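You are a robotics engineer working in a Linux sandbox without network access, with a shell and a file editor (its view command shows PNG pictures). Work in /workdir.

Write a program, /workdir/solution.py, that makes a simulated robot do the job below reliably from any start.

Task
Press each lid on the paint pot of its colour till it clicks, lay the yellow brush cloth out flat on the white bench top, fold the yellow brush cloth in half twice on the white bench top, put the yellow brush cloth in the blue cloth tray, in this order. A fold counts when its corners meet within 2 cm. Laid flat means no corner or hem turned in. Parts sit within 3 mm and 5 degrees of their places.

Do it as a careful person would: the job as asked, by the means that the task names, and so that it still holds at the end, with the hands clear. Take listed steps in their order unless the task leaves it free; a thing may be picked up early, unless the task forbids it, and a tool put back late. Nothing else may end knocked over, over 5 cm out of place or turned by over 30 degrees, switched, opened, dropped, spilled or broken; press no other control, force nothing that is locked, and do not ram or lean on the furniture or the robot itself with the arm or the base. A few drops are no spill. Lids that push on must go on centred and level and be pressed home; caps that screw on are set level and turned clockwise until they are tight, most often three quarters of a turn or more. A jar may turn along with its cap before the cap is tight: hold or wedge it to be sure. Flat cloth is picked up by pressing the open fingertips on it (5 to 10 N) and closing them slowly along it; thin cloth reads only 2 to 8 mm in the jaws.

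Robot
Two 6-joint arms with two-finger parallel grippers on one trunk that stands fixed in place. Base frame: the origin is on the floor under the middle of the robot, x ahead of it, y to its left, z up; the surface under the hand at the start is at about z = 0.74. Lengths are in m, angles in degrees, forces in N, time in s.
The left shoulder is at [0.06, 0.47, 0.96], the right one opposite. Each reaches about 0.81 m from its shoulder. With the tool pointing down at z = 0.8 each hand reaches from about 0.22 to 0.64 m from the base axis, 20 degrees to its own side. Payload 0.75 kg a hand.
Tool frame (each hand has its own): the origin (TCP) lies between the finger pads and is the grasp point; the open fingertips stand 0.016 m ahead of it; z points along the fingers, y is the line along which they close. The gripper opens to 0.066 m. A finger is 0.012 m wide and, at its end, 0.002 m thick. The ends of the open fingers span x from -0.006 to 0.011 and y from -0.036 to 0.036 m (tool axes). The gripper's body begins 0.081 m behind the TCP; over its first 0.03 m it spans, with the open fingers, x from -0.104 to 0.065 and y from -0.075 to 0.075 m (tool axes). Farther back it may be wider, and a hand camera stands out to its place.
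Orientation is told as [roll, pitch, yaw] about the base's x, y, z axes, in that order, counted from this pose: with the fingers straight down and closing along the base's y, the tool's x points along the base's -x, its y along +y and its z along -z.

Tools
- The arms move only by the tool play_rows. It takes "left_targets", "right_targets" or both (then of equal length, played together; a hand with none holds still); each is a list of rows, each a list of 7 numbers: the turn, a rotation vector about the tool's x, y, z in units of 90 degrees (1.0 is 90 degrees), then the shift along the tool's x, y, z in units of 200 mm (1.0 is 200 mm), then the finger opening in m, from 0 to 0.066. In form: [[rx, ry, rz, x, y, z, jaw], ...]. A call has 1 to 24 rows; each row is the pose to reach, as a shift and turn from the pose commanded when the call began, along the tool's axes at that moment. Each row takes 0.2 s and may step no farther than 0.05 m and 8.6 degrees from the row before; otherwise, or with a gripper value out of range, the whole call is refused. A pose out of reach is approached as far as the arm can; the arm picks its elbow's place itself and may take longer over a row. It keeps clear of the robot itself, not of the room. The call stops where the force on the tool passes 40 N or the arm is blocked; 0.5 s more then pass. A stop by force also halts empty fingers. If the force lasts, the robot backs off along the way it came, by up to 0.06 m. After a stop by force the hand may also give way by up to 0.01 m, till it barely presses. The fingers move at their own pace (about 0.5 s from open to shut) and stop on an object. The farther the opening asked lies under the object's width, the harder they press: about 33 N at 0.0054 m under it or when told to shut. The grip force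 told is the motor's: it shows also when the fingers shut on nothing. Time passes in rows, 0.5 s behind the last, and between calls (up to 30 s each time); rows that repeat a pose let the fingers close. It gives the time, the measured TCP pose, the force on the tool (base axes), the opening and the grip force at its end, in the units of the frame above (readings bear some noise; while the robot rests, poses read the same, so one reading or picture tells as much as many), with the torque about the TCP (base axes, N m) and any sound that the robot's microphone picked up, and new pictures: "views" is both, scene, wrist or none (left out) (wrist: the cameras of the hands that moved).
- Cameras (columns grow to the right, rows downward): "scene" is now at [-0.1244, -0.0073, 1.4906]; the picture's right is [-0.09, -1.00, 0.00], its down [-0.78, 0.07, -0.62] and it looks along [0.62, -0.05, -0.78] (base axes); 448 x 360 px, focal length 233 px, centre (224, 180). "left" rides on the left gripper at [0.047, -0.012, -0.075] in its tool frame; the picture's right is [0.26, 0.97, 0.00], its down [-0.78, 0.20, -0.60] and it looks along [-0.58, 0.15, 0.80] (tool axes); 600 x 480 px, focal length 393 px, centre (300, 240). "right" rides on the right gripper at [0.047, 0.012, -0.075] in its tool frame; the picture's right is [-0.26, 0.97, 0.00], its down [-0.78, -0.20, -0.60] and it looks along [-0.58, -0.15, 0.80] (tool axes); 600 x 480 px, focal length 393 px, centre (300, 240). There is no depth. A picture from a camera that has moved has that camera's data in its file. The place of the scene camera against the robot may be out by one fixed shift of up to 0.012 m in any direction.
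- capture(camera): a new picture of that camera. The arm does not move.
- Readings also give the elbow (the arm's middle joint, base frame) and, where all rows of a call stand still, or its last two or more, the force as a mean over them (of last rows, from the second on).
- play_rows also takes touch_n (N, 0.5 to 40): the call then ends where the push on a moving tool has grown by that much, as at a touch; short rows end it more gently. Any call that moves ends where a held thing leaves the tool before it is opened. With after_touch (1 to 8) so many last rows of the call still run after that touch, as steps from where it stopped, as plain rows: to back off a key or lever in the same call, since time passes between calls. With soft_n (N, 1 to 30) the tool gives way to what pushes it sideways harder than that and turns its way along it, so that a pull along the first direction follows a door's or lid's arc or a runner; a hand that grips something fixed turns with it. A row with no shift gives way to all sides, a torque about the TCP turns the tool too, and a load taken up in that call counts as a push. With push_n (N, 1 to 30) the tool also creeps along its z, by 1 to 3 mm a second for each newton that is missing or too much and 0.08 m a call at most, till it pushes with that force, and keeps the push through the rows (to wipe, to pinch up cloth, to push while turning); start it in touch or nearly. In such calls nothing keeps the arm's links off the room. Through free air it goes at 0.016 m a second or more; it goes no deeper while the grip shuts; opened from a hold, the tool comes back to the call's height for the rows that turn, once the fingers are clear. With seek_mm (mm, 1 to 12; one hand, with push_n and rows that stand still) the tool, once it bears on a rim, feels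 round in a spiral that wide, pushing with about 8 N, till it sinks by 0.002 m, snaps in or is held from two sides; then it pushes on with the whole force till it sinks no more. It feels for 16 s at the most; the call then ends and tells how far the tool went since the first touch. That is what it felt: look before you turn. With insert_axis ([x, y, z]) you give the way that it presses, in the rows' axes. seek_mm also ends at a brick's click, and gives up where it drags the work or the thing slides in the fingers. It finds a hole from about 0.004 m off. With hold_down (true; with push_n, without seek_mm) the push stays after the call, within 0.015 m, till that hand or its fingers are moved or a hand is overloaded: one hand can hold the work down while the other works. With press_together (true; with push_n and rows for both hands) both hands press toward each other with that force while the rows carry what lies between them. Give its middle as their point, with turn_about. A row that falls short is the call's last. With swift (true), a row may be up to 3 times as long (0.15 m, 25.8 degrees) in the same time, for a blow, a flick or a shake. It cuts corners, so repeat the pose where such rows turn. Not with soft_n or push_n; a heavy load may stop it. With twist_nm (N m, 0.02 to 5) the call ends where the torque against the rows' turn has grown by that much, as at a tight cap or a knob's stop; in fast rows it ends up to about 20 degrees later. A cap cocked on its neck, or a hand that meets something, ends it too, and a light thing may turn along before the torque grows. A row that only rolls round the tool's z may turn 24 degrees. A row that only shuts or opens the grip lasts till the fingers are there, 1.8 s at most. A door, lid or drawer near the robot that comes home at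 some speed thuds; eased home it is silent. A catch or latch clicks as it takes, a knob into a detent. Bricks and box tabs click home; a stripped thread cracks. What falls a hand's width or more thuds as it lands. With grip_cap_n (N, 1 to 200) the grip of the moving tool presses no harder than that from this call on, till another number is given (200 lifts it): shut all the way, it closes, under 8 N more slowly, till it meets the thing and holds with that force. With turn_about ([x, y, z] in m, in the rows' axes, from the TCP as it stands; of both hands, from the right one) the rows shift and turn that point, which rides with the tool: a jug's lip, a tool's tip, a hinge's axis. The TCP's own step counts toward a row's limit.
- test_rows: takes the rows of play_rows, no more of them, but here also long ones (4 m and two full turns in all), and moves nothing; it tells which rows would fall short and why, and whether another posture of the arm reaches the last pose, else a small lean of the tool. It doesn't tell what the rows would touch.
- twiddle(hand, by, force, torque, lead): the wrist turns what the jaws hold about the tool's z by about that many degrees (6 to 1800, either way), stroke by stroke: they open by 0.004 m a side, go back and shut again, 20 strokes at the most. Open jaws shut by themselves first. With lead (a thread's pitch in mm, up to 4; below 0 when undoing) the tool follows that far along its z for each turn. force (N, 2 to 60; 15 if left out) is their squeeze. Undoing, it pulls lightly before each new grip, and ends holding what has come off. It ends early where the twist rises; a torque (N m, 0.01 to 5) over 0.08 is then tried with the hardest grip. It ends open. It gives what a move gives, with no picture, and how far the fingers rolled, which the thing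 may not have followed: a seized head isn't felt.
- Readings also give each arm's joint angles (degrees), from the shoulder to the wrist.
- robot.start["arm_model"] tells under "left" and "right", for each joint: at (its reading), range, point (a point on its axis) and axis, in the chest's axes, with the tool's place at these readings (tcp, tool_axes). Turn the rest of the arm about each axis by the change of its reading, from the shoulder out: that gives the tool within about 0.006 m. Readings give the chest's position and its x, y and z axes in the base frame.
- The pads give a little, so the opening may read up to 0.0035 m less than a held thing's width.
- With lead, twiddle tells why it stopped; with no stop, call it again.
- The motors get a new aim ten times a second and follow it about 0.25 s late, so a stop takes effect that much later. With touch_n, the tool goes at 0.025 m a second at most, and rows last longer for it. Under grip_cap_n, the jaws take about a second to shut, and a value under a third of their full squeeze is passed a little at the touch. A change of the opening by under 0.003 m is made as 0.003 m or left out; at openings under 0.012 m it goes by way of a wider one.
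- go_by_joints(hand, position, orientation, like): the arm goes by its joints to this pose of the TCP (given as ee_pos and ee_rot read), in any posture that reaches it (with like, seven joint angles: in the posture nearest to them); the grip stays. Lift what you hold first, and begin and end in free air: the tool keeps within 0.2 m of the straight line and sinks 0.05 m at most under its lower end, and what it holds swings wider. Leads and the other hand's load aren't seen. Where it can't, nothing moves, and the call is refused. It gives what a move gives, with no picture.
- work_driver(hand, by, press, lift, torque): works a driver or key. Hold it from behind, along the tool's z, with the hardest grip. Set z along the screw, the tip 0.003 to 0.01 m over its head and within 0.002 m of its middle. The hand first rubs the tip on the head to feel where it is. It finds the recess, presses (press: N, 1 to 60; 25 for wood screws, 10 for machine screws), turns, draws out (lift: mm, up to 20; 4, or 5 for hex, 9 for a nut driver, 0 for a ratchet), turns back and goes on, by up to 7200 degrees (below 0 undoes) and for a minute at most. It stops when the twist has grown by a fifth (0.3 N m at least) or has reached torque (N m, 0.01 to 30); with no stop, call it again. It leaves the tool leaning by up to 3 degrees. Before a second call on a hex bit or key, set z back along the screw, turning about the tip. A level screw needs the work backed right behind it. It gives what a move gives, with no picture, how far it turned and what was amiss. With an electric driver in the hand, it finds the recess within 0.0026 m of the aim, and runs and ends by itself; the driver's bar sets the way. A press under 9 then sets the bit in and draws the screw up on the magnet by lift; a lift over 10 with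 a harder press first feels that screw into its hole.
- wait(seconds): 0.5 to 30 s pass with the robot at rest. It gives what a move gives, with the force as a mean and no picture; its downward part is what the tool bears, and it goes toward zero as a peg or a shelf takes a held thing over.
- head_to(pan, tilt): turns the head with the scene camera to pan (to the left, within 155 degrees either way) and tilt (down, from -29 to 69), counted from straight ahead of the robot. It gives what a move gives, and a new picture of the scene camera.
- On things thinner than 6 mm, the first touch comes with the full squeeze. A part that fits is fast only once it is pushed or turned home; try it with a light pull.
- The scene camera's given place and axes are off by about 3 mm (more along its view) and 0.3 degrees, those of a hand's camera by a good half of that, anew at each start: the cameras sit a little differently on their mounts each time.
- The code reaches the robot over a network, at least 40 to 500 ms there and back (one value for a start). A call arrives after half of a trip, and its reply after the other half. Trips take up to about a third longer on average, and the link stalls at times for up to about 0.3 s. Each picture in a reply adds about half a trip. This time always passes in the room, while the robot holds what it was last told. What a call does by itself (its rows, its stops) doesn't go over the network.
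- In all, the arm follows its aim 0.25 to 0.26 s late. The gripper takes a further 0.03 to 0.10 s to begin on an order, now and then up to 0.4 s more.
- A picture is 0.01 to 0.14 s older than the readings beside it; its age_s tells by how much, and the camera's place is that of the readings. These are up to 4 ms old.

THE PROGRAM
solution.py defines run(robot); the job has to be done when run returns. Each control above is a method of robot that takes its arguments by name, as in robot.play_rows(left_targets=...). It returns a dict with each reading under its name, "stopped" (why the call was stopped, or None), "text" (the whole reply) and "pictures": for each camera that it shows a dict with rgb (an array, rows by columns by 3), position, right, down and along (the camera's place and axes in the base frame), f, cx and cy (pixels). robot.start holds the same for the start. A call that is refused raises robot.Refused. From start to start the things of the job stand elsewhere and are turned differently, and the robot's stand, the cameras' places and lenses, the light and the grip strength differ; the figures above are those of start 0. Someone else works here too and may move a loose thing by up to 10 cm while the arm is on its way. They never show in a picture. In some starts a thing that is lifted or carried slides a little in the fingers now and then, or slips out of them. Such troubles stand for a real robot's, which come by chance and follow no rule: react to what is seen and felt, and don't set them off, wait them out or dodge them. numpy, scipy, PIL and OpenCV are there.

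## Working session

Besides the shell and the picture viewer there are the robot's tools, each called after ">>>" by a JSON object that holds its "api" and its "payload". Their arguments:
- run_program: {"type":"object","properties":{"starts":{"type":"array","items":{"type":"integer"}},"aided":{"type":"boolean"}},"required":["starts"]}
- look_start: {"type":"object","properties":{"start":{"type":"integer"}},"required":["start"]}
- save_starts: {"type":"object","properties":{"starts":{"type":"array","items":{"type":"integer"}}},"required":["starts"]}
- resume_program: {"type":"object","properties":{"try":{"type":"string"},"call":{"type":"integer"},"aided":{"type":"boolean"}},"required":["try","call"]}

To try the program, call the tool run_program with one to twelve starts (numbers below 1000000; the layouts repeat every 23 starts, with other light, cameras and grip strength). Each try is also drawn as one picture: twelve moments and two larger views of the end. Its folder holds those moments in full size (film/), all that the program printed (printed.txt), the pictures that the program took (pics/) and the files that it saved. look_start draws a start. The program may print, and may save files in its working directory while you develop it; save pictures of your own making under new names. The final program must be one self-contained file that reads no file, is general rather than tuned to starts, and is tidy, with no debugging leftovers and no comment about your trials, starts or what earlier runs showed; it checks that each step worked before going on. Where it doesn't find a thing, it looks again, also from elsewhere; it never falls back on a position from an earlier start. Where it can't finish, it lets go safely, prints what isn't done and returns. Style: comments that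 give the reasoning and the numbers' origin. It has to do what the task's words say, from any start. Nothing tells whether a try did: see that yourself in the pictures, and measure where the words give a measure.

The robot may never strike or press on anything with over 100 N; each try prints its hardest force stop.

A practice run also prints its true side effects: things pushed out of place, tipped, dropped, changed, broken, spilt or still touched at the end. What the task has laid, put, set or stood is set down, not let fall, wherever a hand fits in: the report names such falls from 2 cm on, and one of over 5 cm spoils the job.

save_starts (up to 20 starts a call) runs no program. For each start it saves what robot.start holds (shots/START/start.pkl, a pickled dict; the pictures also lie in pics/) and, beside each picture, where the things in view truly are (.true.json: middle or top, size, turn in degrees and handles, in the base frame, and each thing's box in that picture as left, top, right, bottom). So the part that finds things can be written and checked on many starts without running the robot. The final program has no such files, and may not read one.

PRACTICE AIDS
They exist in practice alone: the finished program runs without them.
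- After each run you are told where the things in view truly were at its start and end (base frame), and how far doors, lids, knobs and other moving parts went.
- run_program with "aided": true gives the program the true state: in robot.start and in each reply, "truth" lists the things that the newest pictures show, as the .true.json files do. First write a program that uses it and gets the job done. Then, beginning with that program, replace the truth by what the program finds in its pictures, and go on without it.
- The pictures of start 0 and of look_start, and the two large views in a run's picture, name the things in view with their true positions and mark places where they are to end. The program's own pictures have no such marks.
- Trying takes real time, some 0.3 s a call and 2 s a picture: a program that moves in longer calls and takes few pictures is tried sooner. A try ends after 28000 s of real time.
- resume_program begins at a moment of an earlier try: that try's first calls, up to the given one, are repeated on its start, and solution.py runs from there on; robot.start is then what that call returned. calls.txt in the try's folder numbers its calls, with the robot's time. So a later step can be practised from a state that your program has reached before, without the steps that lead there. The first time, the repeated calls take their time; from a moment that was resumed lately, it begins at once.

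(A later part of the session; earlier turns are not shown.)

```bash
cd /workdir && cat dev/xf.py && echo ------- && cat dev/xe.py && echo ------- && cat dev/x20.py && echo ------ && cat dev/trace.py && cat build.sh
```

```text
TRAYS={0: [0.457, -0.447], 1: [0.461, -0.383], 2: [0.418, -0.507], 3: [0.431, -0.383], 4: [0.448, -0.339], 5: [0.449, -0.436], 6: [0.447, -0.472], 7: [0.453, -0.508], 8: [0.435, -0.346], 9: [0.421, -0.414], 10: [0.432, -0.369], 11: [0.461, -0.425], 12: [0.441, -0.393], 13: [0.452, -0.467], 14: [0.419, -0.444], 15: [0.428, -0.404], 16: [0.439, -0.505], 17: [0.418, -0.404], 18: [0.451, -0.487], 19: [0.448, -0.418], 20: [0.447, -0.302], 21: [0.454, -0.452], 22: [0.421, -0.439]}

def layout(): return min(TRAYS,key=lambda s:norm(np.array(TRAYS[s])-PX.truth['cloth tray']['top'][:2]))
F={}
def mm(v): return (np.asarray(v)*1000).round().astype(int)
def note(t,hands=()):
    """corner offsets, in mm along x, y and height"""
    peek(t,hands); o=own(); I=F['I']; z=mm(o[I,2]-BENCH_Z)
    if F['stage']==1: say('F1',t,'L',mm(o[I[0]]-o[I[1]])[:2],'R',mm(o[I[2]]-o[I[3]])[:2],'z',z,'far',mm(o[I[1]][:2]),mm(o[I[3]][:2]))
    else: say('F2',t,*[mm(o[I[k]]-o[I[3]])[:2] for k in range(3)],'z',z,'max',dists().max(),'at',mm(o[I[3]][:2]),'open',cloth()['lies_open'],'top',cloth()['top_z'])
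def begin_folds():
    peek('flat'); o=own(); c=o-o.mean(0)
    F['I']=[int(np.argmax(c@[e,s,0])) for e,s in((-1,1),(1,1),(-1,-1),(1,-1))]; F['stage']=1   # top L, bottom L, top R, bottom R
_te=take_edge
def take_edge(rig,edges,*a):
    o0=own(); _te(rig,edges,*a); peek('pinched',edges); o=own()[F['I']]
    for arm,(p,w) in edges.items():
        near=norm(o-arm.position)<.09
        say('EDGE',arm.side,'from tip (in,aside,up)',*[mm((c-arm.position)@np.array([w,np.cross(UP,w),UP]).T) for c in o[near]])
    say('   moved',*[mm(v)[:2] for v in (own()-o0)[F['I']]])
_ca=corners_ahead
def corners_ahead(rig,way,ends):
    PX.tag='ahead'; c=_ca(rig,way,ends); PX.tag=''; o=own()[F['I']]
    say('AHEAD',*[mm(v[:2]) for v in c.values()],'true',*[mm(v[:2]) for v in (o[[1,3]] if F['stage']==1 else o[2:])]); return c
def let_fall_open(rig,arms,way):
    note('held',arms); say('   tips',*[mm(a.position-BENCH_Z*UP) for a in arms]); open_ahead(rig,arms,way); note('opened',arms); sweep(rig,arms,way)
-------
def cloth(): return PX.truth['yellow brush cloth']
def own(): return np.array(cloth()['own_corners'])
def dists():
    o=own(); return (1000*np.array([norm(o[i]-o[j]) for i,j in((0,1),(1,2),(2,3),(3,0),(0,2),(1,3))])).round()
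def tstate():
    try: return ['open',cloth()['lies_open'],'d',dists(),'top',cloth()['top_z']]
    except KeyError: return []
def peek(t,hands=()):
    old=PX.__dict__.get('tag',''); PX.tag=t
    for a in hands: RIG[0].look(a)
    RIG[0].look(); PX.tag=old
def trect(t):
    c=np.array(t.get('centre',t.get('top'))); return np.array([c+i*heading(t['yaw'])*t['size'][0]/2+j*heading(t['yaw']+90)*t['size'][1]/2 for i,j in((1,1),(1,-1),(-1,-1),(-1,1))])
_lac=look_at_cloth
def look_at_cloth(rig,lane):
    old=PX.__dict__.get('tag',''); fr=traceback.extract_stack()[-2]; PX.tag=fr.name+':'+PX.__dict__.get('did',''); o=_lac(rig,lane)
    say('OUT',PX.tag,'share %.2f'%o.share,(o.size*1000).round(),'yaw %.0f'%o.yaw,''.join(str(int(c.clean)) for c in o.corners.values()),'FLAT' if o.is_flat() else '',*tstate()); PX.tag=old; PX.did=''; return o
_pinch=pinch
def pinch(rig,holds,force=7.0,**k):
    who=traceback.extract_stack()[-2].name
    _pinch(rig,holds,force,**k); say('PINCH',who,[round(a.width*1000,1) for a in holds])
_init_s=Setback.__init__
def _sb(s,*a):
    _init_s(s,*a); st=[f.name for f in traceback.extract_stack()[:-1] if f.name not in('g','run','main','<module>','call')]
    say('SETBACK',*a,'<'.join(st[::-1][:5]))
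Setback.__init__=_sb
def did(names):
    for name in names.split():
        def wrapf(f,name=name):
            def g(*a,**k):
                r=f(*a,**k); PX.did=name; return r
            return g
        globals()[name]=wrapf(globals()[name])
did('lay_out draw_back put_down')
_tt=take_tail
def take_tail(rig,holder,*a):
    PX.tag='tail'; r=_tt(rig,holder,*a); PX.tag=''; arm=rig.other(holder)
    try: d=[norm(own()-h.position).min() for h in(holder,)]
    except KeyError: d=''
    PX.tag='taken'; rig.look(arm); PX.tag=''
    say('TAIL',arm.side,a[0],'%.3f'%r,'w %.1f %.1f'%(holder.width*1000,arm.width*1000)); return r
_lay=lay
def lay(rig,stance,start,end,length,*a):
    say('LAY w',[round(a.width*1000,1) for a in stance]); return _lay(rig,stance,start,end,length,*a)
_tray=Tray.__init__
def _tray2(s,rig):
    old=PX.__dict__.get('tag',''); PX.tag='tray'; _tray(s,rig); PX.tag=old; t=PX.truth.get('cloth tray')
    say('TRAY',s.middle[:2],'left %.3f'%s.left_end,'yaw %.0f'%(bearing(s.rightward)+90),len(s.pictures),*(['true',t['top'][:2],'%.3f'%trect(t)[:,1].max(),wrap(t['yaw']-90,180)] if t else []),*tstate())
Tray.__init__=_tray2
trace('lay_flaps')
def truth_room(rig):
    rig.look(); st=PX.truth['paint pot strip']
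    pots={c:Round(POT,np.array(st['centre'])+[0,0,.017]+k*.0595*heading(st['yaw'])) for c,k in zip(COLOURS,(-1.5,-.5,.5,1.5))}
    return Room(pots,trect(PX.truth['paint pot board'])[:,1].min())

_go=Rig.go
def _go2(s,arm,*a,**k):
    if traceback.extract_stack()[-2].name=='take_tail' and k.get('jaw')==0.0: PX.tag='lowered'; s.look(arm)
    _go(s,arm,*a,**k)
Rig.go=_go2
-------
trace('')
did('fold_across fold_along')
def fold_single(rig,outline,room):
    arm=rig.right; park(rig,rig.left)
    r,l=outline.chord(outline.points.mean(0),outline.across,.06); way=outline.across
    take_edge(rig,{arm:(r,way)},2)
    lay_edge(rig,{arm:(l,tool_axes(outline.yaw))},way,[(0.15,0.045),(0.35,0.08),(0.55,0.095),(0.75,0.08),(0.92,0.045),(1,0.011)])
    let_fall_open(rig,[arm],way)
    return look_at_cloth(rig,room.lane)
def tow(rig,outline,room,ahead):
    arm,tray=rig.right,room.tray; park(rig,rig.left); way=-outline.across
    edge=outline.chord(outline.points.mean(0)+ahead*outline.ahead,way,0.04)[1]
    take_edge(rig,{arm:(edge,-way)},4)
    start,end=at_height(arm.aimed[0],0),at_height(tray.middle+0.028*tray.rightward+ahead*np.cross(UP,tray.rightward),0); span=norm(end-start)
    points=[start,start+0.3*span*way,end-0.45*span*tray.rightward,end]; ways=[]
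    for t in np.linspace(0,1,11)[1:]:
        place=np.array([(1-t)**3,3*t*(1-t)**2,3*t*t*(1-t),t**3])@points; course=np.array([(1-t)**2,2*t*(1-t),t*t])@np.diff(points,axis=0)
        ways.append(Way(at_height(place,np.interp(norm(end-place),[0,0.05],[TRAY_FLOOR+0.012,TRAY_RIM+0.03])),tool_axes(bearing(course)+90)))
    rig.move({arm:ways[:6]},speed=.06); note('towing'); rig.move({arm:ways[6:]},speed=0.06); note('towed')
    open_ahead(rig,[arm],tray.rightward); lift_off(rig,arm,jaw=OPEN); room.tray=Tray(rig)
def correct(rig,room,force):
    o=own()[F['I']]; strokes={}
    for arm,t,b in((rig.left,o[0],o[1]),(rig.right,o[2],o[3])):
        e=at_height(b-t,0)
        if .008<norm(e)<.045 and t[2]<.755:
            p=t-.025*AHEAD-arm.sign*.025*LEFT; strokes[arm]=stroke(arm,room,[(p,p+e)])
    if strokes: say('CORRECT',[a.side for a in strokes],force); drag(rig,strokes,force); o=look_at_cloth(rig,room.lane); note('corrected'); return o
def main(robot):
    global PIN
    CAP[0]=2050
    rig=Rig(robot); quick_calibrate(rig); room=truth_room(rig); k=layout()
    PIN,second,third,force={0:(.052,2,'hang',3),1:(.04,2,'K',6),2:(.052,2,'K',3),5:(.052,1,'fold',6),6:(.04,2,'hang',3),9:(.052,2,'hang',6),11:(.04,1,'fold',3),
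        12:(.052,2,'K',6),14:(.052,2,'hang',3),15:(.052,1,'fold',6),16:(.04,2,'hang',3),22:(.052,2,'K',6)}[k]
    say('VARIANT',k,PIN,second,third,force)
    for attempt in range(9):
        try:
            room.clear(rig); o=spread(rig,room,attempt); break
        except Setback: put_down(rig,room.lane)
    begin_folds()
    o=fold_across(rig,o,room.lane); note('folded')
    with suppress(Setback): o=correct(rig,room,force) or o
    F['stage']=2
    o=(fold_along if second==2 else fold_single)(rig,o,room); note('folded')
    try:
        if third=='hang': put_in_tray(rig,o,room)
        else: tow(rig,o,room,.06 if third=='K' else 0)
    finally: note('in tray')
------
def short(r):
    if isinstance(r,Round): return '<%s top %s tilt %.0f s%.2f>'%('lid' if r.shape is LID else 'pot',fmt(r.top),r.tilt,r.score)
    if isinstance(r,dict): return '{'+' '.join('%s:%s'%(getattr(k,'side',k),short(v)) for k,v in r.items())+'}'
    if isinstance(r,(tuple,list)): return '('+' '.join(short(x) for x in r[:8])+')'
    if isinstance(r,np.ndarray) and r.size>12: return 'arr'
    if isinstance(r,Arm): return r.side
    if isinstance(r,Picture): return 'pic%d'%r.n
    s=fmt(r); return '.' if s.startswith('<') else s
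def trace(names,args=False):
    for name in names.split():
        def wrapf(f,name=name):
            def g(*a,**k):
                old=PX.__dict__.get('tag',''); PX.tag=name
                if args: say(name+'<-',short(a[1:]))
                r=f(*a,**k); PX.tag=old; say(name,'->',short(r)); return r
            return g
        globals()[name]=wrapf(globals()[name])
def truth_line(*names):
    try:
        RIG[0].look(); say('TRUTH',*[(n,PX.truth[n]['centre'],PX.truth[n].get('tilt')) for n in names if n in PX.truth])
    except Exception as e: say('no truth',e)
#!/bin/bash
# build.sh final | build.sh dev/xN.py [more files]
cd /workdir
if [ "$1" = final ]; then cat src/*.py > solution.py; else cat src/*.py dev/proxy.py dev/state.py "$@" > solution.py; fi
cat src/*.py > dev/sol.py; python3 -m py_compile solution.py; date
```

```bash
cd /workdir && cat src/00_head.py src/10_arm.py
```

```text
"""Lids on the paint pots; brush cloth spread, folded twice and put in its tray."""
import itertools
import re
from contextlib import suppress

import cv2
import numpy as np
from scipy import ndimage

BENCH_Z = 0.74    # height of the bench top, from the robot's description
TIP = 0.016       # the fingertips stand this far ahead of the TCP
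OPEN = 0.066      # widest opening of the jaws
UP = np.array([0.0, 0.0, 1.0])
FINGERS_DOWN = np.diag([-1.0, 1.0, -1.0])   # tool axes at roll = pitch = yaw = 0


class Setback(Exception):
    """An attempt at a step has failed; the message says why."""


# ---------------------------------------------------------------- geometry

def norm(v):
    return np.linalg.norm(v, axis=-1)


def unit(v):
    v = np.asarray(v, float)
    return v / np.maximum(norm(v), 1e-12)[..., None]


def turn(vector):
    """Rotation matrix of a rotation vector (radians)."""
    return cv2.Rodrigues(np.asarray(vector, float))[0]


def turn_vector(matrix):
    """Rotation vector of a matrix; unlike OpenCV's it is exact for tiny angles too."""
    skew = (matrix - matrix.T)[[2, 0, 1], [1, 2, 0]] / 2
    sine, cosine = norm(skew), (np.trace(matrix) - 1) / 2
    if cosine < -0.99:
        return cv2.Rodrigues(matrix)[0].ravel()
    return skew if sine < 1e-9 else skew * np.arctan2(sine, cosine) / sine


def heading(degrees):
    """Level unit vector at this angle from the base's x."""
    return np.array([np.cos(np.radians(degrees)), np.sin(np.radians(degrees)), 0.0])


def bearing(v):
    return float(np.degrees(np.arctan2(v[1], v[0])))


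def wrap(degrees, period=360):
    return (degrees + period / 2) % period - period / 2


def at_height(point, z):
    return np.array([point[0], point[1], z])


def tool_axes(yaw=0.0, tilt=0.0, toward=0.0):
    """Fingers down, closing across the bearing `yaw` (the way the hand's camera
    looks), then leaned by `tilt` so that they point out to the bearing `toward`."""
    return turn(np.radians(tilt) * heading(toward - 90)) @ turn(np.radians(yaw) * UP) @ FINGERS_DOWN


def lean_and_yaw(axes):
    """Split tool axes into the level rotation vector that leans the fingers, and the yaw."""
    across = np.cross(-UP, axes[:, 2])
    lean = unit(across) * np.arctan2(norm(across), -axes[2, 2])
    return lean, bearing(-(turn(-lean) @ axes)[:, 0])


def axes_from_reading(angles):
    roll, pitch, yaw = np.radians(angles)
    return turn([0, 0, yaw]) @ turn([0, pitch, 0]) @ turn([roll, 0, 0]) @ FINGERS_DOWN


def reading_from_axes(axes):
    m = axes @ FINGERS_DOWN
    return np.degrees([np.arctan2(m[2, 1], m[2, 2]), -np.arcsin(m[2, 0]), np.arctan2(m[1, 0], m[0, 0])])


def blur(image, sigma):
    return cv2.GaussianBlur(image, (0, 0), sigma)


def disc(radius):
    size = 2 * int(round(radius)) + 1
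    return cv2.getStructuringElement(cv2.MORPH_ELLIPSE, (size, size))


def grow(mask, radius):
    return cv2.dilate(mask.astype(np.uint8), disc(radius)) > 0


def shrink(mask, radius):
    return cv2.erode(mask.astype(np.uint8), disc(radius)) > 0


class Grid:
    """A plan of the bench: rows run along x, columns along y, `step` metres apart."""

    def __init__(self, x0, x1, y0, y1, step):
        self.origin, self.step = np.array([x0, y0]), step
        self.shape = (int((x1 - x0) / step), int((y1 - y0) / step))

    def cells(self, points):
        """(column, row) of points."""
        return ((np.asarray(points)[..., :2] - self.origin) / self.step)[..., ::-1]

    def points(self, cells, z=BENCH_Z):
        xy = np.asarray(cells, float)[..., ::-1] * self.step + self.origin
        return np.concatenate([xy, np.full(xy.shape[:-1] + (1,), z)], -1)

    def everywhere(self, z=BENCH_Z):
        return self.points(np.indices(self.shape)[::-1].transpose(1, 2, 0), z)

    def read(self, image, points, outside=0.0):
        cells = self.cells(points)
        return ndimage.map_coordinates(np.asarray(image, np.float32), [cells[..., 1], cells[..., 0]],
                                       order=1, cval=outside)


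def once(method):
    """Keep what a method without arguments returns."""
    def kept(self):
        known = self.__dict__.setdefault("known", {})
        if method not in known:
            known[method] = method(self)
        return known[method]
    return kept


class Picture:
    """A picture with its camera's place and axes (right, down, along) in the base frame."""

    def __init__(self, data, arm=None):
        self.rgb = np.asarray(data["rgb"])
        self.focal = data["f"]
        self.centre = np.array([data["cx"], data["cy"]]) - 0.5
        self.told = (np.array(data["position"], float), np.array([data["right"], data["down"], data["along"]]).T)
        self.position, self.axes = self.told
        self.arm = arm
        if arm is not None:
            self.joints, self.width = arm.q.copy(), arm.width
            self.correct(arm.error)

    def correct(self, error):
        """Move a hand camera from where it was read to where it is, given the arm's errors."""
        read_tcp, read_axes = self.arm.forward(self.joints)
        self.tip, self.tool = self.arm.true_pose(self.joints, error)
        self.position = self.tip + self.tool @ (read_axes.T @ (self.told[0] - read_tcp) + error[11:14] - TIP * UP)
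        self.axes = self.tool @ turn(error[14:17]) @ read_axes.T @ self.told[1]

    def pixels(self, points):
        local = (points - self.position) @ self.axes
        return local[..., :2] / np.maximum(local[..., 2:], 1e-3) * self.focal + self.centre

    def rays(self, pixels):
        flat = (np.asarray(pixels, float) - self.centre) / self.focal
        return np.concatenate([flat, np.ones(flat.shape[:-1] + (1,))], -1) @ self.axes.T

    def on_level(self, pixels, z=BENCH_Z):
        """Where the rays through these pixels meet the height z."""
        rays = self.rays(pixels)
        return self.position + rays * (z - self.position[2]) / np.minimum(rays[..., 2:], -1e-3)

    def from_above(self, image, grid, z=BENCH_Z):
        """`image` (of this picture's size) as a plan of the level z; 0 where it shows nothing."""
        pixels = self.pixels(grid.everywhere(z)).astype(np.float32)
        return cv2.remap(np.asarray(image, np.float32), pixels.clip(-9, 9999), None, cv2.INTER_LINEAR)

    @once
    def smooth(self):
        return blur(self.rgb.astype(np.float32), 0.7)

    @once
    def hidden(self):
        """1 where the hand's own open fingers are in the way."""
        if self.arm is None or self.width < OPEN / 2:
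            return np.zeros(self.rgb.shape[:2], np.float32)
        return self.arm.fingers.astype(np.float32)

    @once
    def balanced(self):
        """Colours as shares of the bench's white, which takes out exposure and colour cast.
        The bench fills the brightest part of every picture that is used."""
        image = self.rgb.astype(np.float32)
        least = blur(image, 1.5).min(2)
        low, high = np.percentile(least, [80, 97])
        return image / image[(least >= low) & (least <= high)].mean(0).clip(1)

    def tinted(self):
        """Colours freed of the camera's cast alone; this also serves where no bench is in view."""
        if self.arm is None:
            return self.balanced()
        return self.rgb.astype(np.float32) / self.arm.white


# ---------------------------------------------------------------- the arms

JOINTS = [0, 1, 3, 4, 5, 6]   # of the seven that are listed, the third doesn't move
UPPER_ARM, FOREARM, HAND = 0.306, 0.3, 0.2   # lengths from arm_model; the hand's is wrist to TCP
# Corners of the gripper's body from the fingertips, in tool axes, as described.
BODY = np.array([[x, y, -0.081 - TIP] for x in (-0.104, 0.065) for y in (-0.075, 0.075)])
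# The hand as balls (x, y, z from the fingertips in tool axes, radius), taken from pictures of it:
# fingers, their rail, the camera, the box opposite, and the wrist.
BALLS = np.array([[0, 0, -0.035, 0.028], [0.003, 0, -0.07, 0.04], [0, -0.055, -0.105, 0.028], [0, 0.055, -0.105, 0.028],
                  [0.052, 0, -0.1, 0.018], [-0.085, 0, -0.135, 0.033], [-0.01, 0, -0.13, 0.04], [0, 0, -0.18, 0.035],
                  [0, 0, -0.225, 0.04]])
ROBOT_FRONT, ROBOT_FRONT_TOP = 0.185, 0.94   # test_rows keeps those corners ahead of this x, up to this z
# How the soft joints answer, measured as command minus reading on the resting arm:
STIFFNESS = np.array([43.0, 265.0, 227.0, 10.0, 37.0, 10.4])   # N m per radian
FRICTION = np.radians([0.24, 0.65, 0.44, 0.0, 0.08, 0.3])      # lag behind the last movement
SAG = np.radians([0.0, 2.36, 1.7, 0.0, 6.0, 0.0])              # per metre of the hand's lever
# Spread of the errors in the readings: six joint zeros, shift (3) and lean (2) of the
# arm's foot, shift (3) and turn (3) of the camera on its mount. They follow the
# description: tool 2 to 6 degrees and some mm off, cameras about 2 mm and 0.2 degrees.
ERROR_SPREAD = np.r_[np.radians([1.5, 0.7, 0.9, 4, 3, 4]), 0.005, 0.005, 0.003, np.radians([0.3, 0.3]),
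                     [0.0015] * 3, np.radians([0.2] * 3)]


def balls(position, axes):
    return position + BALLS[:, :3] @ axes.T


def gap(first, second):
    """The room between two hands at these poses."""
    return (norm(balls(*first)[:, None] - balls(*second)) - BALLS[:, 3] - BALLS[:, 3:]).min()


class Arm:
    """One arm's kinematics and state. Joint vectors are motor readings in radians;
    poses are true ones, of the point between the fingertips, unless they come from forward()."""

    def __init__(self, side, start):
        model, chest = start["arm_model"][side], np.array(start["chest position"])
        self.side = side
        self.sign = 1 if side == "left" else -1
        self.at = np.radians(model["at"])[JOINTS]
        self.limits = np.radians(model["range"])[JOINTS]
        self.joint_axes = unit(np.array(model["axis"])[JOINTS])
        self.joint_points = np.array(model["point"])[JOINTS] + chest
        self.tcp = np.array(model["tcp"]) + chest
        self.tool = turn(turn_vector(np.array(model["tool_axes"]).T @ FINGERS_DOWN)) @ FINGERS_DOWN
        self.shoulder = self.joint_points[1]
        self.error = np.zeros(len(ERROR_SPREAD))
        self.read(start)
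        self.aim = self.q.copy()             # joints that the arm is meant to stand at
        self.command = self.forward(self.q)  # the pose that the next rows count from
        self.jaw = OPEN                      # opening asked for
        self.push = np.zeros(3)              # force that the tool is meant to press with
        self.white = self.fingers = None     # its camera's white, and the pixels of the open fingers

    def chain(self, q):
        """Each joint's axis and point, and the tool's pose, at joint angles q."""
        rotation, shift, axes, points = np.eye(3), np.zeros(3), [], []
        for axis, point, angle in zip(self.joint_axes, self.joint_points, q - self.at):
            axes.append(rotation @ axis)
            points.append(rotation @ point + shift)
            step = turn(axes[-1] * angle)
            rotation, shift = step @ rotation, step @ (shift - points[-1]) + points[-1]
        return np.array(axes), np.array(points), rotation @ self.tcp + shift, rotation @ self.tool

    def forward(self, q):
        return self.chain(q)[2:]

    def inverse(self, position, axes, q):
        """Joints near q that give this pose (Newton's method), or None."""
        for _ in range(25):
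            joint_axes, points, tcp, tool = self.chain(q)
            miss = np.r_[position - tcp, turn_vector(axes @ tool.T)]
            if norm(miss) < 1e-5:
                return q
            jacobian = np.hstack([np.cross(joint_axes, tcp - points), joint_axes]).T
            step = np.linalg.solve(jacobian.T @ jacobian + 1e-7 * np.eye(6), jacobian.T @ miss)
            q = q + step * min(1.0, 0.6 / max(abs(step)))
        return None

    def true_pose(self, q, error=None):
        error = self.error if error is None else error
        position, axes = self.forward(q + error[:6])
        lean = turn([error[9], error[10], 0])
        return self.shoulder + error[6:9] + lean @ (position + TIP * axes[:, 2] - self.shoulder), lean @ axes

    def joints_for(self, position, axes, near=None):
        """Readings at which the tool truly has this pose, or None if it is out of reach."""
        lean = turn([self.error[9], self.error[10], 0])
        position = self.shoulder + lean.T @ (position - self.shoulder - self.error[6:9])
        axes = lean.T @ axes
        position = position - TIP * axes[:, 2]
        wrist = position - HAND * axes[:, 2] - self.shoulder
        if norm(wrist) > UPPER_ARM + FOREARM - 0.004:
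            return None
        if near is None:
            way = self.sign * bearing(wrist)
            near = np.radians([-way, 20, 80, 0, 70, wrap(self.sign * bearing(axes[:, 1]) - self.sign * 90 - way)])
        q = self.inverse(position, axes, near + self.error[:6])
        if q is None:
            return None
        q = q - self.error[:6]
        room = np.radians(2)   # left for the sag and friction allowances
        return q if np.all((q > self.limits[:, 0] + room) & (q < self.limits[:, 1] - room)) else None

    def reaches(self, position, fingers):
        """Whether the tips can be at `position` with the fingers along these directions, short of a
        straight elbow, with the upper arm within 77 degrees of upright (its stop is at 81) and the
        wrist bent by less than 115 (its stop is at 126)."""
        wrist = position - (HAND + TIP) * fingers - self.shoulder - self.error[6:9]
        span = norm(wrist)
        bend = np.arccos(np.clip((UPPER_ARM ** 2 + span ** 2 - FOREARM ** 2) / (2 * UPPER_ARM * span), -1, 1))
        slope = np.arctan2(norm(wrist[..., :2]), wrist[..., 2])
        along = (unit(wrist[..., :2]) * fingers[..., :2]).sum(-1) * np.sin(slope + bend) + fingers[..., 2] * np.cos(slope + bend)
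        return (span < 0.595) & (slope - bend < np.radians(77)) & (along > np.cos(np.radians(115)))

    def can(self, position, axes):
        """Whether the hand can take this pose, with its body clear of the robot's own, the wrist's
        roll short of its stops, and the wrist bent: rows can't lead through a straight one."""
        body = position + BODY @ axes.T
        clear = np.all((body[:, 0] > ROBOT_FRONT) | (body[:, 2] > ROBOT_FRONT_TOP))
        rolled = abs(wrap(lean_and_yaw(axes)[1] - self.outward(position)))
        if not (clear and rolled < 150 and self.reaches(position, axes[:, 2])):
            return False
        q = self.joints_for(position, axes)
        return q is not None and q[4] > np.radians(14)

    def leaned_to_reach(self, position, axes):
        """`axes` leaned outward by the least that brings `position` within reach, or None."""
        pivot, fingers = heading(self.outward(position) - 90), axes[:, 2]
        angles = np.radians(np.arange(0, 90, 0.5))[:, None]
        leaned = (fingers * np.cos(angles) + np.cross(pivot, fingers) * np.sin(angles)
                  + pivot * (pivot @ fingers) * (1 - np.cos(angles)))
        fine = self.reaches(position, leaned)
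        return turn(pivot * angles[fine.argmax()]) @ axes if fine.any() else None

    def command_for(self, q, moving=0.0, push=np.zeros(3)):
        """The pose to ask for so that the soft joints end up at q, pressing with `push`."""
        axes, points, tcp, tool = self.chain(q)
        weight = np.cross(tcp - 0.14 * tool[:, 2] - points, -UP)
        pressing = np.cross(tcp + TIP * tool[:, 2] - points, push)
        return self.forward(q - SAG * (axes * weight).sum(1) + FRICTION * moving
                            + (axes * pressing).sum(1) / STIFFNESS)

    def as_numbers(self, position, axes, jaw, push, before=None):
        """Position (3), lean (3), yaw, jaw and push (3) in one vector that can be interpolated.
        The yaw is kept within half a turn of the arm's own bearing, as the wrist's roll is."""
        numbers = np.zeros(11) if before is None else before.copy()
        for part, value in ((slice(0, 3), position), (7, jaw), (slice(8, 11), push)):
            if value is not None:
                numbers[part] = value
        if axes is not None:
            numbers[3:6], yaw = lean_and_yaw(axes)
            numbers[6] = np.radians(self.outward(numbers) + wrap(yaw - self.outward(numbers)))
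        return numbers

    def read(self, reply):
        key = self.side + "_"
        # The pose is told more finely than the joints are.
        told = np.radians(reply[key + "joint angles"])[JOINTS]
        fine = self.inverse(np.array(reply[key + "ee_pos"]), axes_from_reading(reply[key + "ee_rot"]), told)
        self.q = fine if fine is not None and max(abs(fine - told)) < 0.05 else told
        self.width = reply[key + "width"]
        self.force = np.array(reply.get(key + "mean force", reply[key + "force"]))

    @property
    def position(self):
        return self.true_pose(self.q)[0]

    @property
    def axes(self):
        return self.true_pose(self.q)[1]

    @property
    def aimed(self):
        return self.true_pose(self.aim)

    def outward(self, point):
        """Bearing of a point as seen from the shoulder."""
        return bearing(np.asarray(point)[:2] - self.shoulder[:2])


class Way:
    """A waypoint; what is left out stays as it was."""

    def __init__(self, position=None, axes=None, jaw=None, push=None):
        self.position, self.axes, self.jaw, self.push = position, axes, jaw, push


class Rig:
    """The robot, moved and read in true base coordinates."""

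    def __init__(self, robot):
        self.robot = robot
        self.left, self.right = self.arms = [Arm(side, robot.start) for side in ("left", "right")]
        self.reply = robot.start
        self.heard = ""

    def other(self, arm):
        return self.right if arm is self.left else self.left

    def take(self, reply):
        self.reply = reply
        self.heard += str(reply.get("heard", ""))
        for arm in self.arms:
            arm.read(reply)
        return reply

    def wait(self, seconds=0.5):
        self.take(self.robot.wait(seconds=seconds))

    def look(self, arm=None):
        """A picture from this arm's camera, or from the scene camera."""
        name = arm.side if arm else "scene"
        return Picture(self.robot.capture(camera=name)["pictures"][name], arm)

    def swing(self, arm, position, axes):
        """Go by the joints, through free air. This also tells exactly what is commanded."""
        position = np.asarray(position, float)
        axes = arm.leaned_to_reach(position, axes)
        q = None if axes is None else arm.joints_for(position, axes)
        if q is None:
            raise Setback("a pose is out of reach")
        self.swing_to(arm, q, 2)

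    def keep_apart(self, paths):
        """The robot lets its hands run into each other, so their paths ({arm: joints}) are checked here."""
        steps = max(map(len, paths.values()))
        poses = [[arm.aimed] + [arm.true_pose(q) for q in paths[arm]] if arm in paths else [arm.aimed] * (steps + 1)
                 for arm in self.arms]
        gaps = [gap(*pair) for pair in zip(*poses)]
        if min(gaps) < min(0.004, gaps[0] - 0.002):
            raise Setback("the hands would touch each other")

    def swing_to(self, arm, q, halvings):
        self.keep_apart({arm: np.linspace(arm.aim, q, 20)})
        command = arm.command_for(q)
        like = np.zeros(7)
        like[JOINTS] = np.degrees(q)
        try:
            self.take(self.robot.go_by_joints(hand=arm.side, position=command[0].tolist(),
                                              orientation=reading_from_axes(command[1]).tolist(), like=like.tolist()))
        except self.robot.Refused as refusal:
            if not halvings:
                raise Setback(str(refusal)) from refusal
            # A wide arc is refused for straying from the straight line; its halves stray less.
            self.swing_to(arm, (arm.aim + q) / 2, halvings - 1)
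            self.swing_to(arm, q, halvings - 1)
        arm.aim, arm.command, arm.push = q, command, np.zeros(3)

    def move(self, ways, speed=0.15, **options):
        """Lead one or both arms ({arm: [Way, ...]}) along straight lines, in step with each
        other; a hand leans outward where it must to reach."""
        rows = {arm: [] for arm in ways}
        joints = {arm: arm.aim for arm in ways}
        moving = {arm: np.zeros(6) for arm in ways}
        state = {arm: arm.as_numbers(*arm.aimed, arm.jaw, arm.push) for arm in ways}
        for leg in zip(*ways.values()):
            goal = {arm: arm.as_numbers(way.position, way.axes, way.jaw, way.push, state[arm])
                    for arm, way in zip(ways, leg)}
            change = np.abs([goal[arm] - state[arm] for arm in ways])
            # A row lasts 0.2 s. It turns by 6 degrees and adds 3 N at most; in slow moves the
            # jaws go 6 mm a row.
            count = int(np.ceil(max(norm(change[:, :3]).max() / (0.2 * speed), norm(change[:, 3:7]).max() / 0.105,
                                    change[:, 7].max() / 0.006 * (speed < 0.1), change[:, 8:].max() / 3, 0.5)))
            for arm in ways:
                for now in np.linspace(state[arm], goal[arm], count + 1)[1:]:
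                    axes = arm.leaned_to_reach(now[:3], turn(now[3:6]) @ turn(now[6] * UP) @ FINGERS_DOWN)
                    q = None if axes is None else arm.joints_for(now[:3], axes, joints[arm])
                    if q is None:
                        raise Setback("a pose is out of reach")
                    # Friction turns round within about 0.15 degrees of a joint's movement.
                    moving[arm] = np.clip(moving[arm] + (q - joints[arm]) / np.radians(0.15), -1, 1)
                    joints[arm] = q
                    rows[arm].append((arm.command_for(q, moving[arm], now[8:]), now[7], q, now[8:]))
            state = goal
        self.keep_apart({arm: [row[2] for row in played] for arm, played in rows.items()})
        # Let the arm catch up, then drop the friction allowance, or it would creep on.
        for arm, played in rows.items():
            _, jaw, q, push = played[-1]
            played += [played[-1], (arm.command_for(q, 0.0, push), jaw, q, push)]
        self.play(rows, **options)

    def play(self, rows, **options):
        """Play rows of (commanded pose, jaw, aimed joints, push), 24 to a call."""
        while any(rows.values()):
            rows = self.within_limits(rows, 3 if options.get("swift") else 1)
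            targets = {}
            for arm, played in rows.items():
                origin, frame = arm.command
                targets[arm.side + "_targets"] = [
                    [*(turn_vector(frame.T @ axes) / (np.pi / 2)).tolist(),
                     *(frame.T @ (position - origin) / 0.2).tolist(), float(np.clip(jaw, 0, OPEN))]
                    for (position, axes), jaw, _, _ in played[:24]]
            reply = self.take(self.robot.play_rows(**targets, **options))
            # A call also ends when the fingers lose touch with something. That is no reason to
            # stay there; what they hold is told by their opening afterwards.
            lost = re.search(r"row (\d+).*left the tool", reply["stopped"] or "")
            done = int(lost[1]) if lost else 24
            for arm, played in rows.items():
                arm.command, arm.jaw, arm.aim, arm.push = played[:done][-1]
                if reply["stopped"]:
                    arm.command = arm.forward(arm.q)
            if not lost and (reply["stopped"] or "out of reach" in reply["text"]):
                for arm in rows:
                    arm.aim, arm.command, arm.push = arm.q.copy(), arm.forward(arm.q), np.zeros(3)
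                raise Setback(reply["stopped"] or "an arm couldn't follow its path")
            rows = {arm: played[min(done, len(played) - bool(lost)):] for arm, played in rows.items()}

    @staticmethod
    def within_limits(rows, factor):
        """Split rows that would step farther than the 0.05 m and 8.6 degrees allowed."""
        out = {arm: [] for arm in rows}
        before = {arm: arm.command for arm in rows}
        for step in zip(*rows.values()):
            change = {arm: (row[0][0] - before[arm][0], turn_vector(before[arm][1].T @ row[0][1]))
                      for arm, row in zip(rows, step)}
            count = int(max(max(norm(shift) / 0.049, np.degrees(norm(twist)) / 8.4)
                            for shift, twist in change.values()) / factor) + 1
            for arm, row in zip(rows, step):
                (position, axes), (shift, twist) = before[arm], change[arm]
                out[arm] += [((position + shift * k / count, axes @ turn(twist * k / count)), *row[1:])
                             for k in range(1, count + 1)]
                before[arm] = row[0]
        return out

    def go(self, arm, position=None, axes=None, jaw=None, push=None, **options):
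        self.move({arm: [Way(position, axes, jaw, push)]}, **options)

    def open(self, *arms):
        """Open the jaws where they are, whatever the pose."""
        self.play({arm: [(arm.command, OPEN, arm.aim, np.zeros(3))] * 3 for arm in arms})

    def shift(self, arm, vector, **options):
        self.go(arm, arm.aimed[0] + np.asarray(vector), **options)

    def rise(self, arm, height, **options):
        if arm.aimed[0][2] < height - 0.001:
            self.go(arm, at_height(arm.aimed[0], height), **options)

    def travel(self, arm, position, axes, height, jaw=None, speed=0.15):
        """Up to `height` at least, across, and down to `position`."""
        start = arm.aimed[0]
        self.move({arm: [Way(at_height(start, max(height, start[2]))),
                                Way(at_height(position, max(height, position[2])), axes, jaw), Way(position)]}, speed)

    def settle(self, *arms, within=0.001):
        """Nudge joints that friction has left short of their aim."""
        for _ in range(3):
            if all(norm(arm.position - arm.aimed[0]) < within for arm in arms):
                return
            rows = {}
            for arm in arms:
                moving = np.clip((arm.aim - arm.q) / np.radians(0.12), -1.15, 1.15)
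                rows[arm] = [(arm.command_for(arm.aim, share * moving), arm.jaw, arm.aim, np.zeros(3))
                             for share in (1, 1, 1, 0)]
            self.play(rows)
```

```bash
cd /workdir && cat src/50_see.py src/52_outline.py src/55_hold.py
```

```text
# ---------------------------------------------------------------- seeing the cloth and the room for it

PLAN = Grid(0.16, 0.86, -0.8, 0.6, 0.002)
CLOTH_LEVEL = BENCH_Z + 0.002


def is_wood(colours):
    """Blue lies 0.11 to 0.27 under red and green on the board and 0.03 at most on the bench;
    unlike on a green lid, red is about as strong as green."""
    red, green, blue = colours.transpose(2, 0, 1)
    return (np.minimum(red, green) - blue > 0.065 * (red + 0.03)) & (red > 0.9 * green)


def is_blue(colours):
    """Blue leads red by 0.25 of its own strength or more on the tray, and by 0.05 at most on the bench."""
    return colours[..., 2] - colours[..., 0] > 0.17 * (colours.max(-1) + 0.08)


def largest(mask):
    labels, count = ndimage.label(mask)
    return labels == 1 + np.bincount(labels.ravel())[1:].argmax() if count else mask


def cloth_pixels(picture, lead=0.28):
    """Where a picture shows cloth, and where the black robot hides what is behind.
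    Red's lead over blue is 0.3 to 0.75 of it on the cloth, and about 0.2 on wood. Green lies
    0.66 to 1 of the way from blue to red on the cloth, 0.6 on wood and 0.5 on cork; it may
    pass red where that is overexposed."""
    red, green, blue = blur(picture.tinted(), 1.0).transpose(2, 0, 1)
    hue = (green - blue) / np.maximum(red - blue, 0.01)
    yellow = (hue > 0.63) & ((hue < 1.2) | (picture.smooth()[..., 0] > 245))
    cloth = (np.maximum(red, green) - blue > lead * (red + 0.05)) & yellow & (picture.hidden() < 0.5)
    cloth = shrink(grow(shrink(cloth, 1), 3), 2)
    dark = np.maximum(np.maximum(red, green), blue) < 0.2
    return cloth, (picture.hidden() > 0.5) | (grow(shrink(dark, 3), 6) & ~cloth)


def cloth_plan(pictures, level=CLOTH_LEVEL, lead=0.28):
    """On the plan: where all the pictures that see a place show cloth, and what they see."""
    cloth, seen = np.ones(PLAN.shape, bool), np.zeros(PLAN.shape, bool)
    for picture in pictures:
        yellow, hidden = cloth_pixels(picture, lead)
        shows = picture.from_above(~hidden, PLAN, level) > 0.99
        cloth &= ~shows | (picture.from_above(yellow, PLAN, level) > 0.5)
        seen |= shows
    return cloth & seen, seen


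def joint_plan(pictures, scene):
    """The hands' pictures give the outline. The coarser scene picture, shifted to agree with them, fills
    in what they don't see, and slopes that are bleached from where they look."""
    (cloth, seen), rough = cloth_plan(pictures), largest(cloth_plan([scene])[0])
    if (cloth & rough).any():
        shift = np.argwhere(largest(cloth)).mean(0) - np.argwhere(rough & seen).mean(0)
        rough = ndimage.shift(rough, shift.clip(-12, 12).round(), order=0)
    pale = cloth_plan(pictures, lead=0.1)[0]
    return cloth | (rough & ~seen) | (pale & grow(shrink(pale & ~cloth, 1), 2) & grow(rough, 2))


def spots(mask):
    return PLAN.points(np.argwhere(mask)[:, ::-1])


def way_in(points, tip):
    return unit(points[norm(points - tip) < 0.05].mean(0) - tip)


def tip_of(points, direction):
    """The end of these points in a direction, and the way from there into the cloth."""
    reach = points @ direction
    tip = points[(reach > reach.max() - 0.002) & (norm(points - points[reach.argmax()]) < 0.02)].mean(0)
    return tip, way_in(points, tip)


def box_in(pictures, test, level, within):
    """Corners of the rectangle round the largest patch, between these two y, whose colour passes
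    `test` in any of the pictures (glare may bleach it in the others); None if there is none."""
    places = PLAN.everywhere(level)
    mask = np.zeros(PLAN.shape, bool)
    for picture in pictures:
        cloth, hidden = cloth_pixels(picture)
        passes = test(blur(picture.balanced(), 1.0)) & ~hidden & ~grow(cloth, 4)
        mask |= (picture.from_above(passes, PLAN, level) > 0.5) & (unit(places - picture.position)[..., 2] < -0.45)
    mask &= (places[..., 1] > within[0]) & (places[..., 1] < within[1])
    patch = largest(grow(shrink(mask, 3), 3))   # drops fringes and thin paint marks
    if patch.sum() * PLAN.step ** 2 < 0.005:
        return None
    return PLAN.points(cv2.boxPoints(cv2.minAreaRect(np.argwhere(patch)[:, ::-1].astype(np.float32))))


def has_size(corners, size, tolerance):
    return corners is not None and max(abs(np.sort(norm(np.diff(corners[:3], axis=0))) - size)) < tolerance


LONG, SHORT = 0.415, 0.294   # the cloth's sides, measured in pictures of it lying flat
AHEAD, LEFT = heading(0), heading(90)


class Corner:
    """A corner of the outline, from lines fitted to the two edges that meet in it."""

    def __init__(self, outline, outward):
        self.point = tip_of(outline.points, outward)[0] + 0.002 * outward
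        self.clean = False
        away = outline.border - self.point
        near = (norm(away) > 0.025) & (norm(away) < 0.1)
        normals, offsets, rough = [], [], 0.0
        for side in (1, -1):
            points = outline.border[near & (side * np.cross(outward, away)[:, 2] > 0), :2]
            if len(points) < 8:
                return
            normal = np.linalg.svd(points - points.mean(0))[2][1]
            normals.append(normal * np.sign(normal @ outward[:2]))
            offsets.append((points @ normals[-1]).mean() + PLAN.step / 2)
            rough = max(rough, (points @ normal).std())
        meeting = at_height(np.linalg.lstsq(normals, offsets, rcond=0.1)[0], BENCH_Z)
        # A flat corner is square within 9 degrees, its edges are straight within 2.8 mm, and they meet
        # within 9 mm of its tip, which blur rounds off. The smallest tuck takes off 12 mm.
        square = abs(normals[0] @ normals[1]) < np.sin(np.radians(12))
        self.clean = square and rough < 0.0032 and abs((meeting - self.point) @ outward) < 0.0108
        if self.clean:
            self.point = meeting - 0.003 * outward


class Outline:
    """The cloth as it lies, from above."""

    def __init__(self, mask):
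        self.mask = ndimage.binary_fill_holes(largest(mask))
        self.points = spots(self.mask)
        if len(self.points) < 500:
            raise Setback("the cloth isn't seen")
        self.depth = ndimage.distance_transform_edt(self.mask)[self.mask] * PLAN.step   # of each point
        self.border = self.points[self.depth < 1.2 * PLAN.step]
        self.share = len(self.points) * PLAN.step ** 2 / (LONG * SHORT)   # of the cloth's whole area
        box = cv2.boxPoints(cv2.minAreaRect(self.points[:, :2].astype(np.float32)))
        self.yaw = wrap(bearing(box[1] - box[0]), 90)
        self.ahead, self.across = heading(self.yaw), heading(self.yaw + 90)
        self.size = np.array([np.ptp(self.points @ way) for way in (self.ahead, self.across)]) + PLAN.step
        # Keys are (end, side): near -1 or far 1, right -1 or left 1.
        self.corners = {(end, side): Corner(self, unit(end * self.ahead + side * self.across))
                        for end in (-1, 1) for side in (1, -1)}

    def corner(self, end, side):
        return self.corners[end, side].point

    def widest(self):
        return self.points[self.depth.argmax()]

    def tips(self):
        """Its pointed places, sharpest first, each with the way into the cloth. Round a free
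        corner a quarter of a circle is cloth, round the end of a fold a third or more."""
        circle = disc(0.024 / PLAN.step).astype(np.float32)
        share = np.where(self.mask, cv2.filter2D(self.mask.astype(np.float32), -1, circle / circle.sum()), 1)
        sharp = (share == ndimage.minimum_filter(share, 25)) & (share < 0.36)
        return [(tip, way_in(self.points, tip)) for tip in spots(sharp)[share[sharp].argsort()]]

    def chord(self, through, along, width=0.02):
        """The two ends of the cloth on a line, averaged over a band this wide."""
        offsets = self.points - through
        aside, ends = offsets @ np.cross(UP, along), []
        for line in np.arange(-width / 2, width / 2, 0.004) + 0.002:
            reach = offsets[abs(aside - line) < 0.002] @ along
            if len(reach):
                ends.append([reach.min(), reach.max()])
        if not ends:
            raise Setback("the cloth is out of shape")
        return through + np.outer(np.mean(ends, axis=0), along)

    def width(self, end):
        return norm(self.corner(end, 1) - self.corner(end, -1))

    def clean_end(self, end):
        """Whether the near or far end is a whole short side with both its corners."""
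        return self.corners[end, 1].clean and self.corners[end, -1].clean and abs(self.width(end) - SHORT) < 0.022

    def is_flat(self):
        """A hem that is turned in by a finger's width already costs 4 % of the area."""
        whole = all(norm(self.corner(1, side) - self.corner(-1, side)) > LONG - 0.014 for side in (1, -1))
        return whole and self.clean_end(1) and self.clean_end(-1) and self.share > 0.97


# ---------------------------------------------------------------- handling cloth

OVER_ALL = 0.83   # fingertips at this height clear the pots and the heaped cloth


def facing(arm, point, lean=0.0, aside=0.0):
    """Tool axes with fingers and camera turned outward, toward `point`."""
    way = arm.outward(point) + aside
    return tool_axes(way, lean, way)


def side_on(arm, inward):
    """Closing along x, so that the jaws lie in the plane of a cloth that hangs between the hands,
    with the fingers leaning toward the other hand."""
    return tool_axes(-90 * arm.sign, inward, -90 * arm.sign)


def on_bench(point, axes):
    """Fingertip position at which the lowest edge of the leaning fingertips touches `point`."""
    edge = np.interp(-axes[2, 0], [-0.1, 0.1], [-0.006, 0.011])
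    return at_height(point, BENCH_Z + 0.001) - edge * axes[:, 0]


def grips(arm, point, yaws, leans=(0, 5, 10, -10, 15, -15, 20, -20, 25, 30, 35, 40, 45)):
    """The poses for pinching at `point`, the most upright first. The hand leans only about
    its closing line, so that both fingertips touch."""
    for lean, yaw in itertools.product(leans, yaws):
        axes = tool_axes(yaw, lean, yaw)
        if arm.can(on_bench(point, axes), axes):
            yield on_bench(point, axes), axes


def first(poses):
    for pose in poses:
        return pose
    raise Setback("the cloth is out of reach")


def grip_along(arm, point, closing, **options):
    """The pose that closes along this direction at `point`, with the camera looking outward."""
    outward = arm.outward(point)
    yaw = outward + wrap(bearing(closing) + 90 - outward, 180)
    return first(pose for off in (0, 6, -6, 12, -12, 20, -20) for pose in grips(arm, point, [yaw + off], **options))


def holding(arm, least=0.00015):
    """Shut on nothing the jaws read 0, on a mere edge some tenths of a mm, on a layer 1 to 2 mm."""
    return arm.jaw == 0 and arm.width > least


def still_held(*arms):
    if not all(map(holding, arms)):
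        raise Setback("the cloth isn't in the fingers")


def hover(rig, holds, jaw):
    """Bring the fingertips just over the poses {arm: (position, axes)}."""
    rig.move({arm: [Way(at_height(arm.aimed[0], max(arm.aimed[0][2], OVER_ALL))),
                    Way(at_height(position, OVER_ALL), axes, jaw), Way(position + 0.02 * UP)]
              for arm, (position, axes) in holds.items()})
    rig.settle(*holds, within=0.0015)


def pinch(rig, holds, force=7.0, opening=OPEN, toward=None):
    """Press the open fingertips on the cloth and shut them slowly, pressing 2 N harder as the cloth
    gathers. It is too stiff to buckle over less than about 5 cm, so the jaws open wide. With `toward`
    ({arm: direction}) the hands follow their jaws, so that the finger on that side stands still."""
    hover(rig, holds, opening)
    rig.move({arm: [Way(position), Way(push=-force * UP)] for arm, (position, _) in holds.items()}, speed=0.04)
    slide = {arm: opening / 2 * unit(at_height(axes[:, 1], 0)) * np.sign(axes[:, 1] @ toward[arm]) if toward else 0
             for arm, (_, axes) in holds.items()}
    count = int(round(opening / 0.006))
    # The arm follows its aim one row later than the jaws do.
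    rig.move({arm: [Way(position + min(1, (k + 1) / count) * slide[arm], jaw=opening * (1 - k / count),
                        push=-(force + 2 * k / count) * UP) for k in range(count + 1)]
              for arm, (position, _) in holds.items()})
    rig.move({arm: [Way(push=0 * UP), Way(position + slide[arm] + 0.015 * UP)]
              for arm, (position, _) in holds.items()}, speed=0.05)


def stroke(arm, room, choices):
    """Poses along the first of these strokes (from, to) that a hand can make. It leans only where
    it must, for a leaning hand's camera comes as low as the pots."""
    for start, end in choices:
        paths = [[next(grips(arm, point, [yaw]), None) for point in np.linspace(start, end, 4)]
                 for yaw in arm.outward((start + end) / 2) + np.array([0, 30, -30, 60, -60])]
        paths = [path for path in paths if all(path)]
        if paths and (room is None or room.is_clear(np.linspace(start, end, 12), 0.03)):
            return min(paths, key=lambda path: max(axes[2, 2] for _, axes in path))
    raise Setback("the cloth is out of reach")


def drag(rig, strokes, force=5.0):
    """Slide the cloth under shut fingertips, which grip it better than the bench does."""
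    hover(rig, {arm: path[0] for arm, path in strokes.items()}, 0.004)
    rig.move({arm: [Way(path[0][0]), Way(push=-force * UP), *(Way(*pose) for pose in path[1:]),
                    Way(push=0 * UP), Way(path[-1][0] + 0.02 * UP)] for arm, path in strokes.items()}, speed=0.06)


def abreast(rig, apart, inward=15.0):
    """A stance: for each hand its place from the middle between them, and its axes."""
    return {arm: (arm.sign * apart / 2 * LEFT, side_on(arm, inward)) for arm in rig.arms}


def turned(stance, rotation):
    return {arm: (rotation @ offset, rotation @ axes) for arm, (offset, axes) in stance.items()}


def lead(rig, *stations, **options):
    """Lead the hands through stations of (middle, stance)."""
    rig.move({arm: [Way(np.array(middle) + stance[arm][0], stance[arm][1]) for middle, stance in stations]
              for arm in stations[0][1]}, **options)


def lay(rig, stance, start, end, length, level=BENCH_Z):
    """Lower a cloth that hangs by `length`, so that it lands at `start` and trails behind the hands.
    Their path bulges (a superellipse of power 1.4), which draws the part that has landed taut."""
    start, end = at_height(start, level), at_height(end, level)
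    path = [(start + (end - start) * max(1 - share ** 1.4, 0) ** (1 / 1.4) + share * length * UP, stance)
            for share in (1 + 0.03 / length, 1, 0.95, 0.85, 0.7, 0.5, 0.3, 0.16)]
    lead(rig, path[0])
    rig.wait(1)
    still_held(*stance)
    lead(rig, *path[1:], speed=0.12)


def lift_off(rig, *arms, jaw=0.03):
    """Open, and draw the fingers back along their own length."""
    rig.move({arm: [Way(jaw=jaw), Way(arm.aimed[0] - 0.05 * arm.aimed[1][:, 2])] for arm in arms}, speed=0.1)
    rig.move({arm: [Way(at_height(arm.aimed[0], max(arm.aimed[0][2], 0.88)), jaw=OPEN)] for arm in arms})


def put_down(rig, lane):
    """Lay whatever the hands hold in the lane, and take them away."""
    holders = [arm for arm in rig.arms if holding(arm)]
    with suppress(Setback):
        if len(holders) == 2:
            stance = abreast(rig, 0.2, 20)
            lead(rig, ([0.4, lane, 1.05], stance), ([0.48, lane, 0.8], stance))
        elif holders:
            arm = holders[0]
            park(rig, rig.other(arm))
            # Its tail lands first and stays clear of the heap, to be picked up by again.
            rig.rise(arm, 1.0)
            rig.swing(arm, [0.33, lane, 1.23], facing(arm, [0.33, lane]))
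            rig.go(arm, [0.52, lane + 0.02 * arm.sign, 0.79], facing(arm, [0.52, lane], 10))
    with suppress(Setback):
        rig.open(*rig.arms)
    for arm in rig.arms * 2:   # one may be in the other's way at first
        with suppress(Setback):
            park(rig, arm)


def look_at_cloth(rig, lane):
    """Each hand's fingers hide a part that the other sees; the scene camera fills in the rest."""
    rig.move({arm: [Way(at_height(arm.aimed[0], max(arm.aimed[0][2], 0.9)), jaw=OPEN)] for arm in rig.arms})
    for arm in sorted(rig.arms, key=lambda arm: -arm.sign * (arm.aimed[0][1] - lane)):
        rig.swing(arm, [0.38, lane + arm.sign * 0.3, 1.04], side_on(arm, -10))
    rig.wait()
    return Outline(joint_plan([rig.look(arm) for arm in rig.arms], rig.look()))
```

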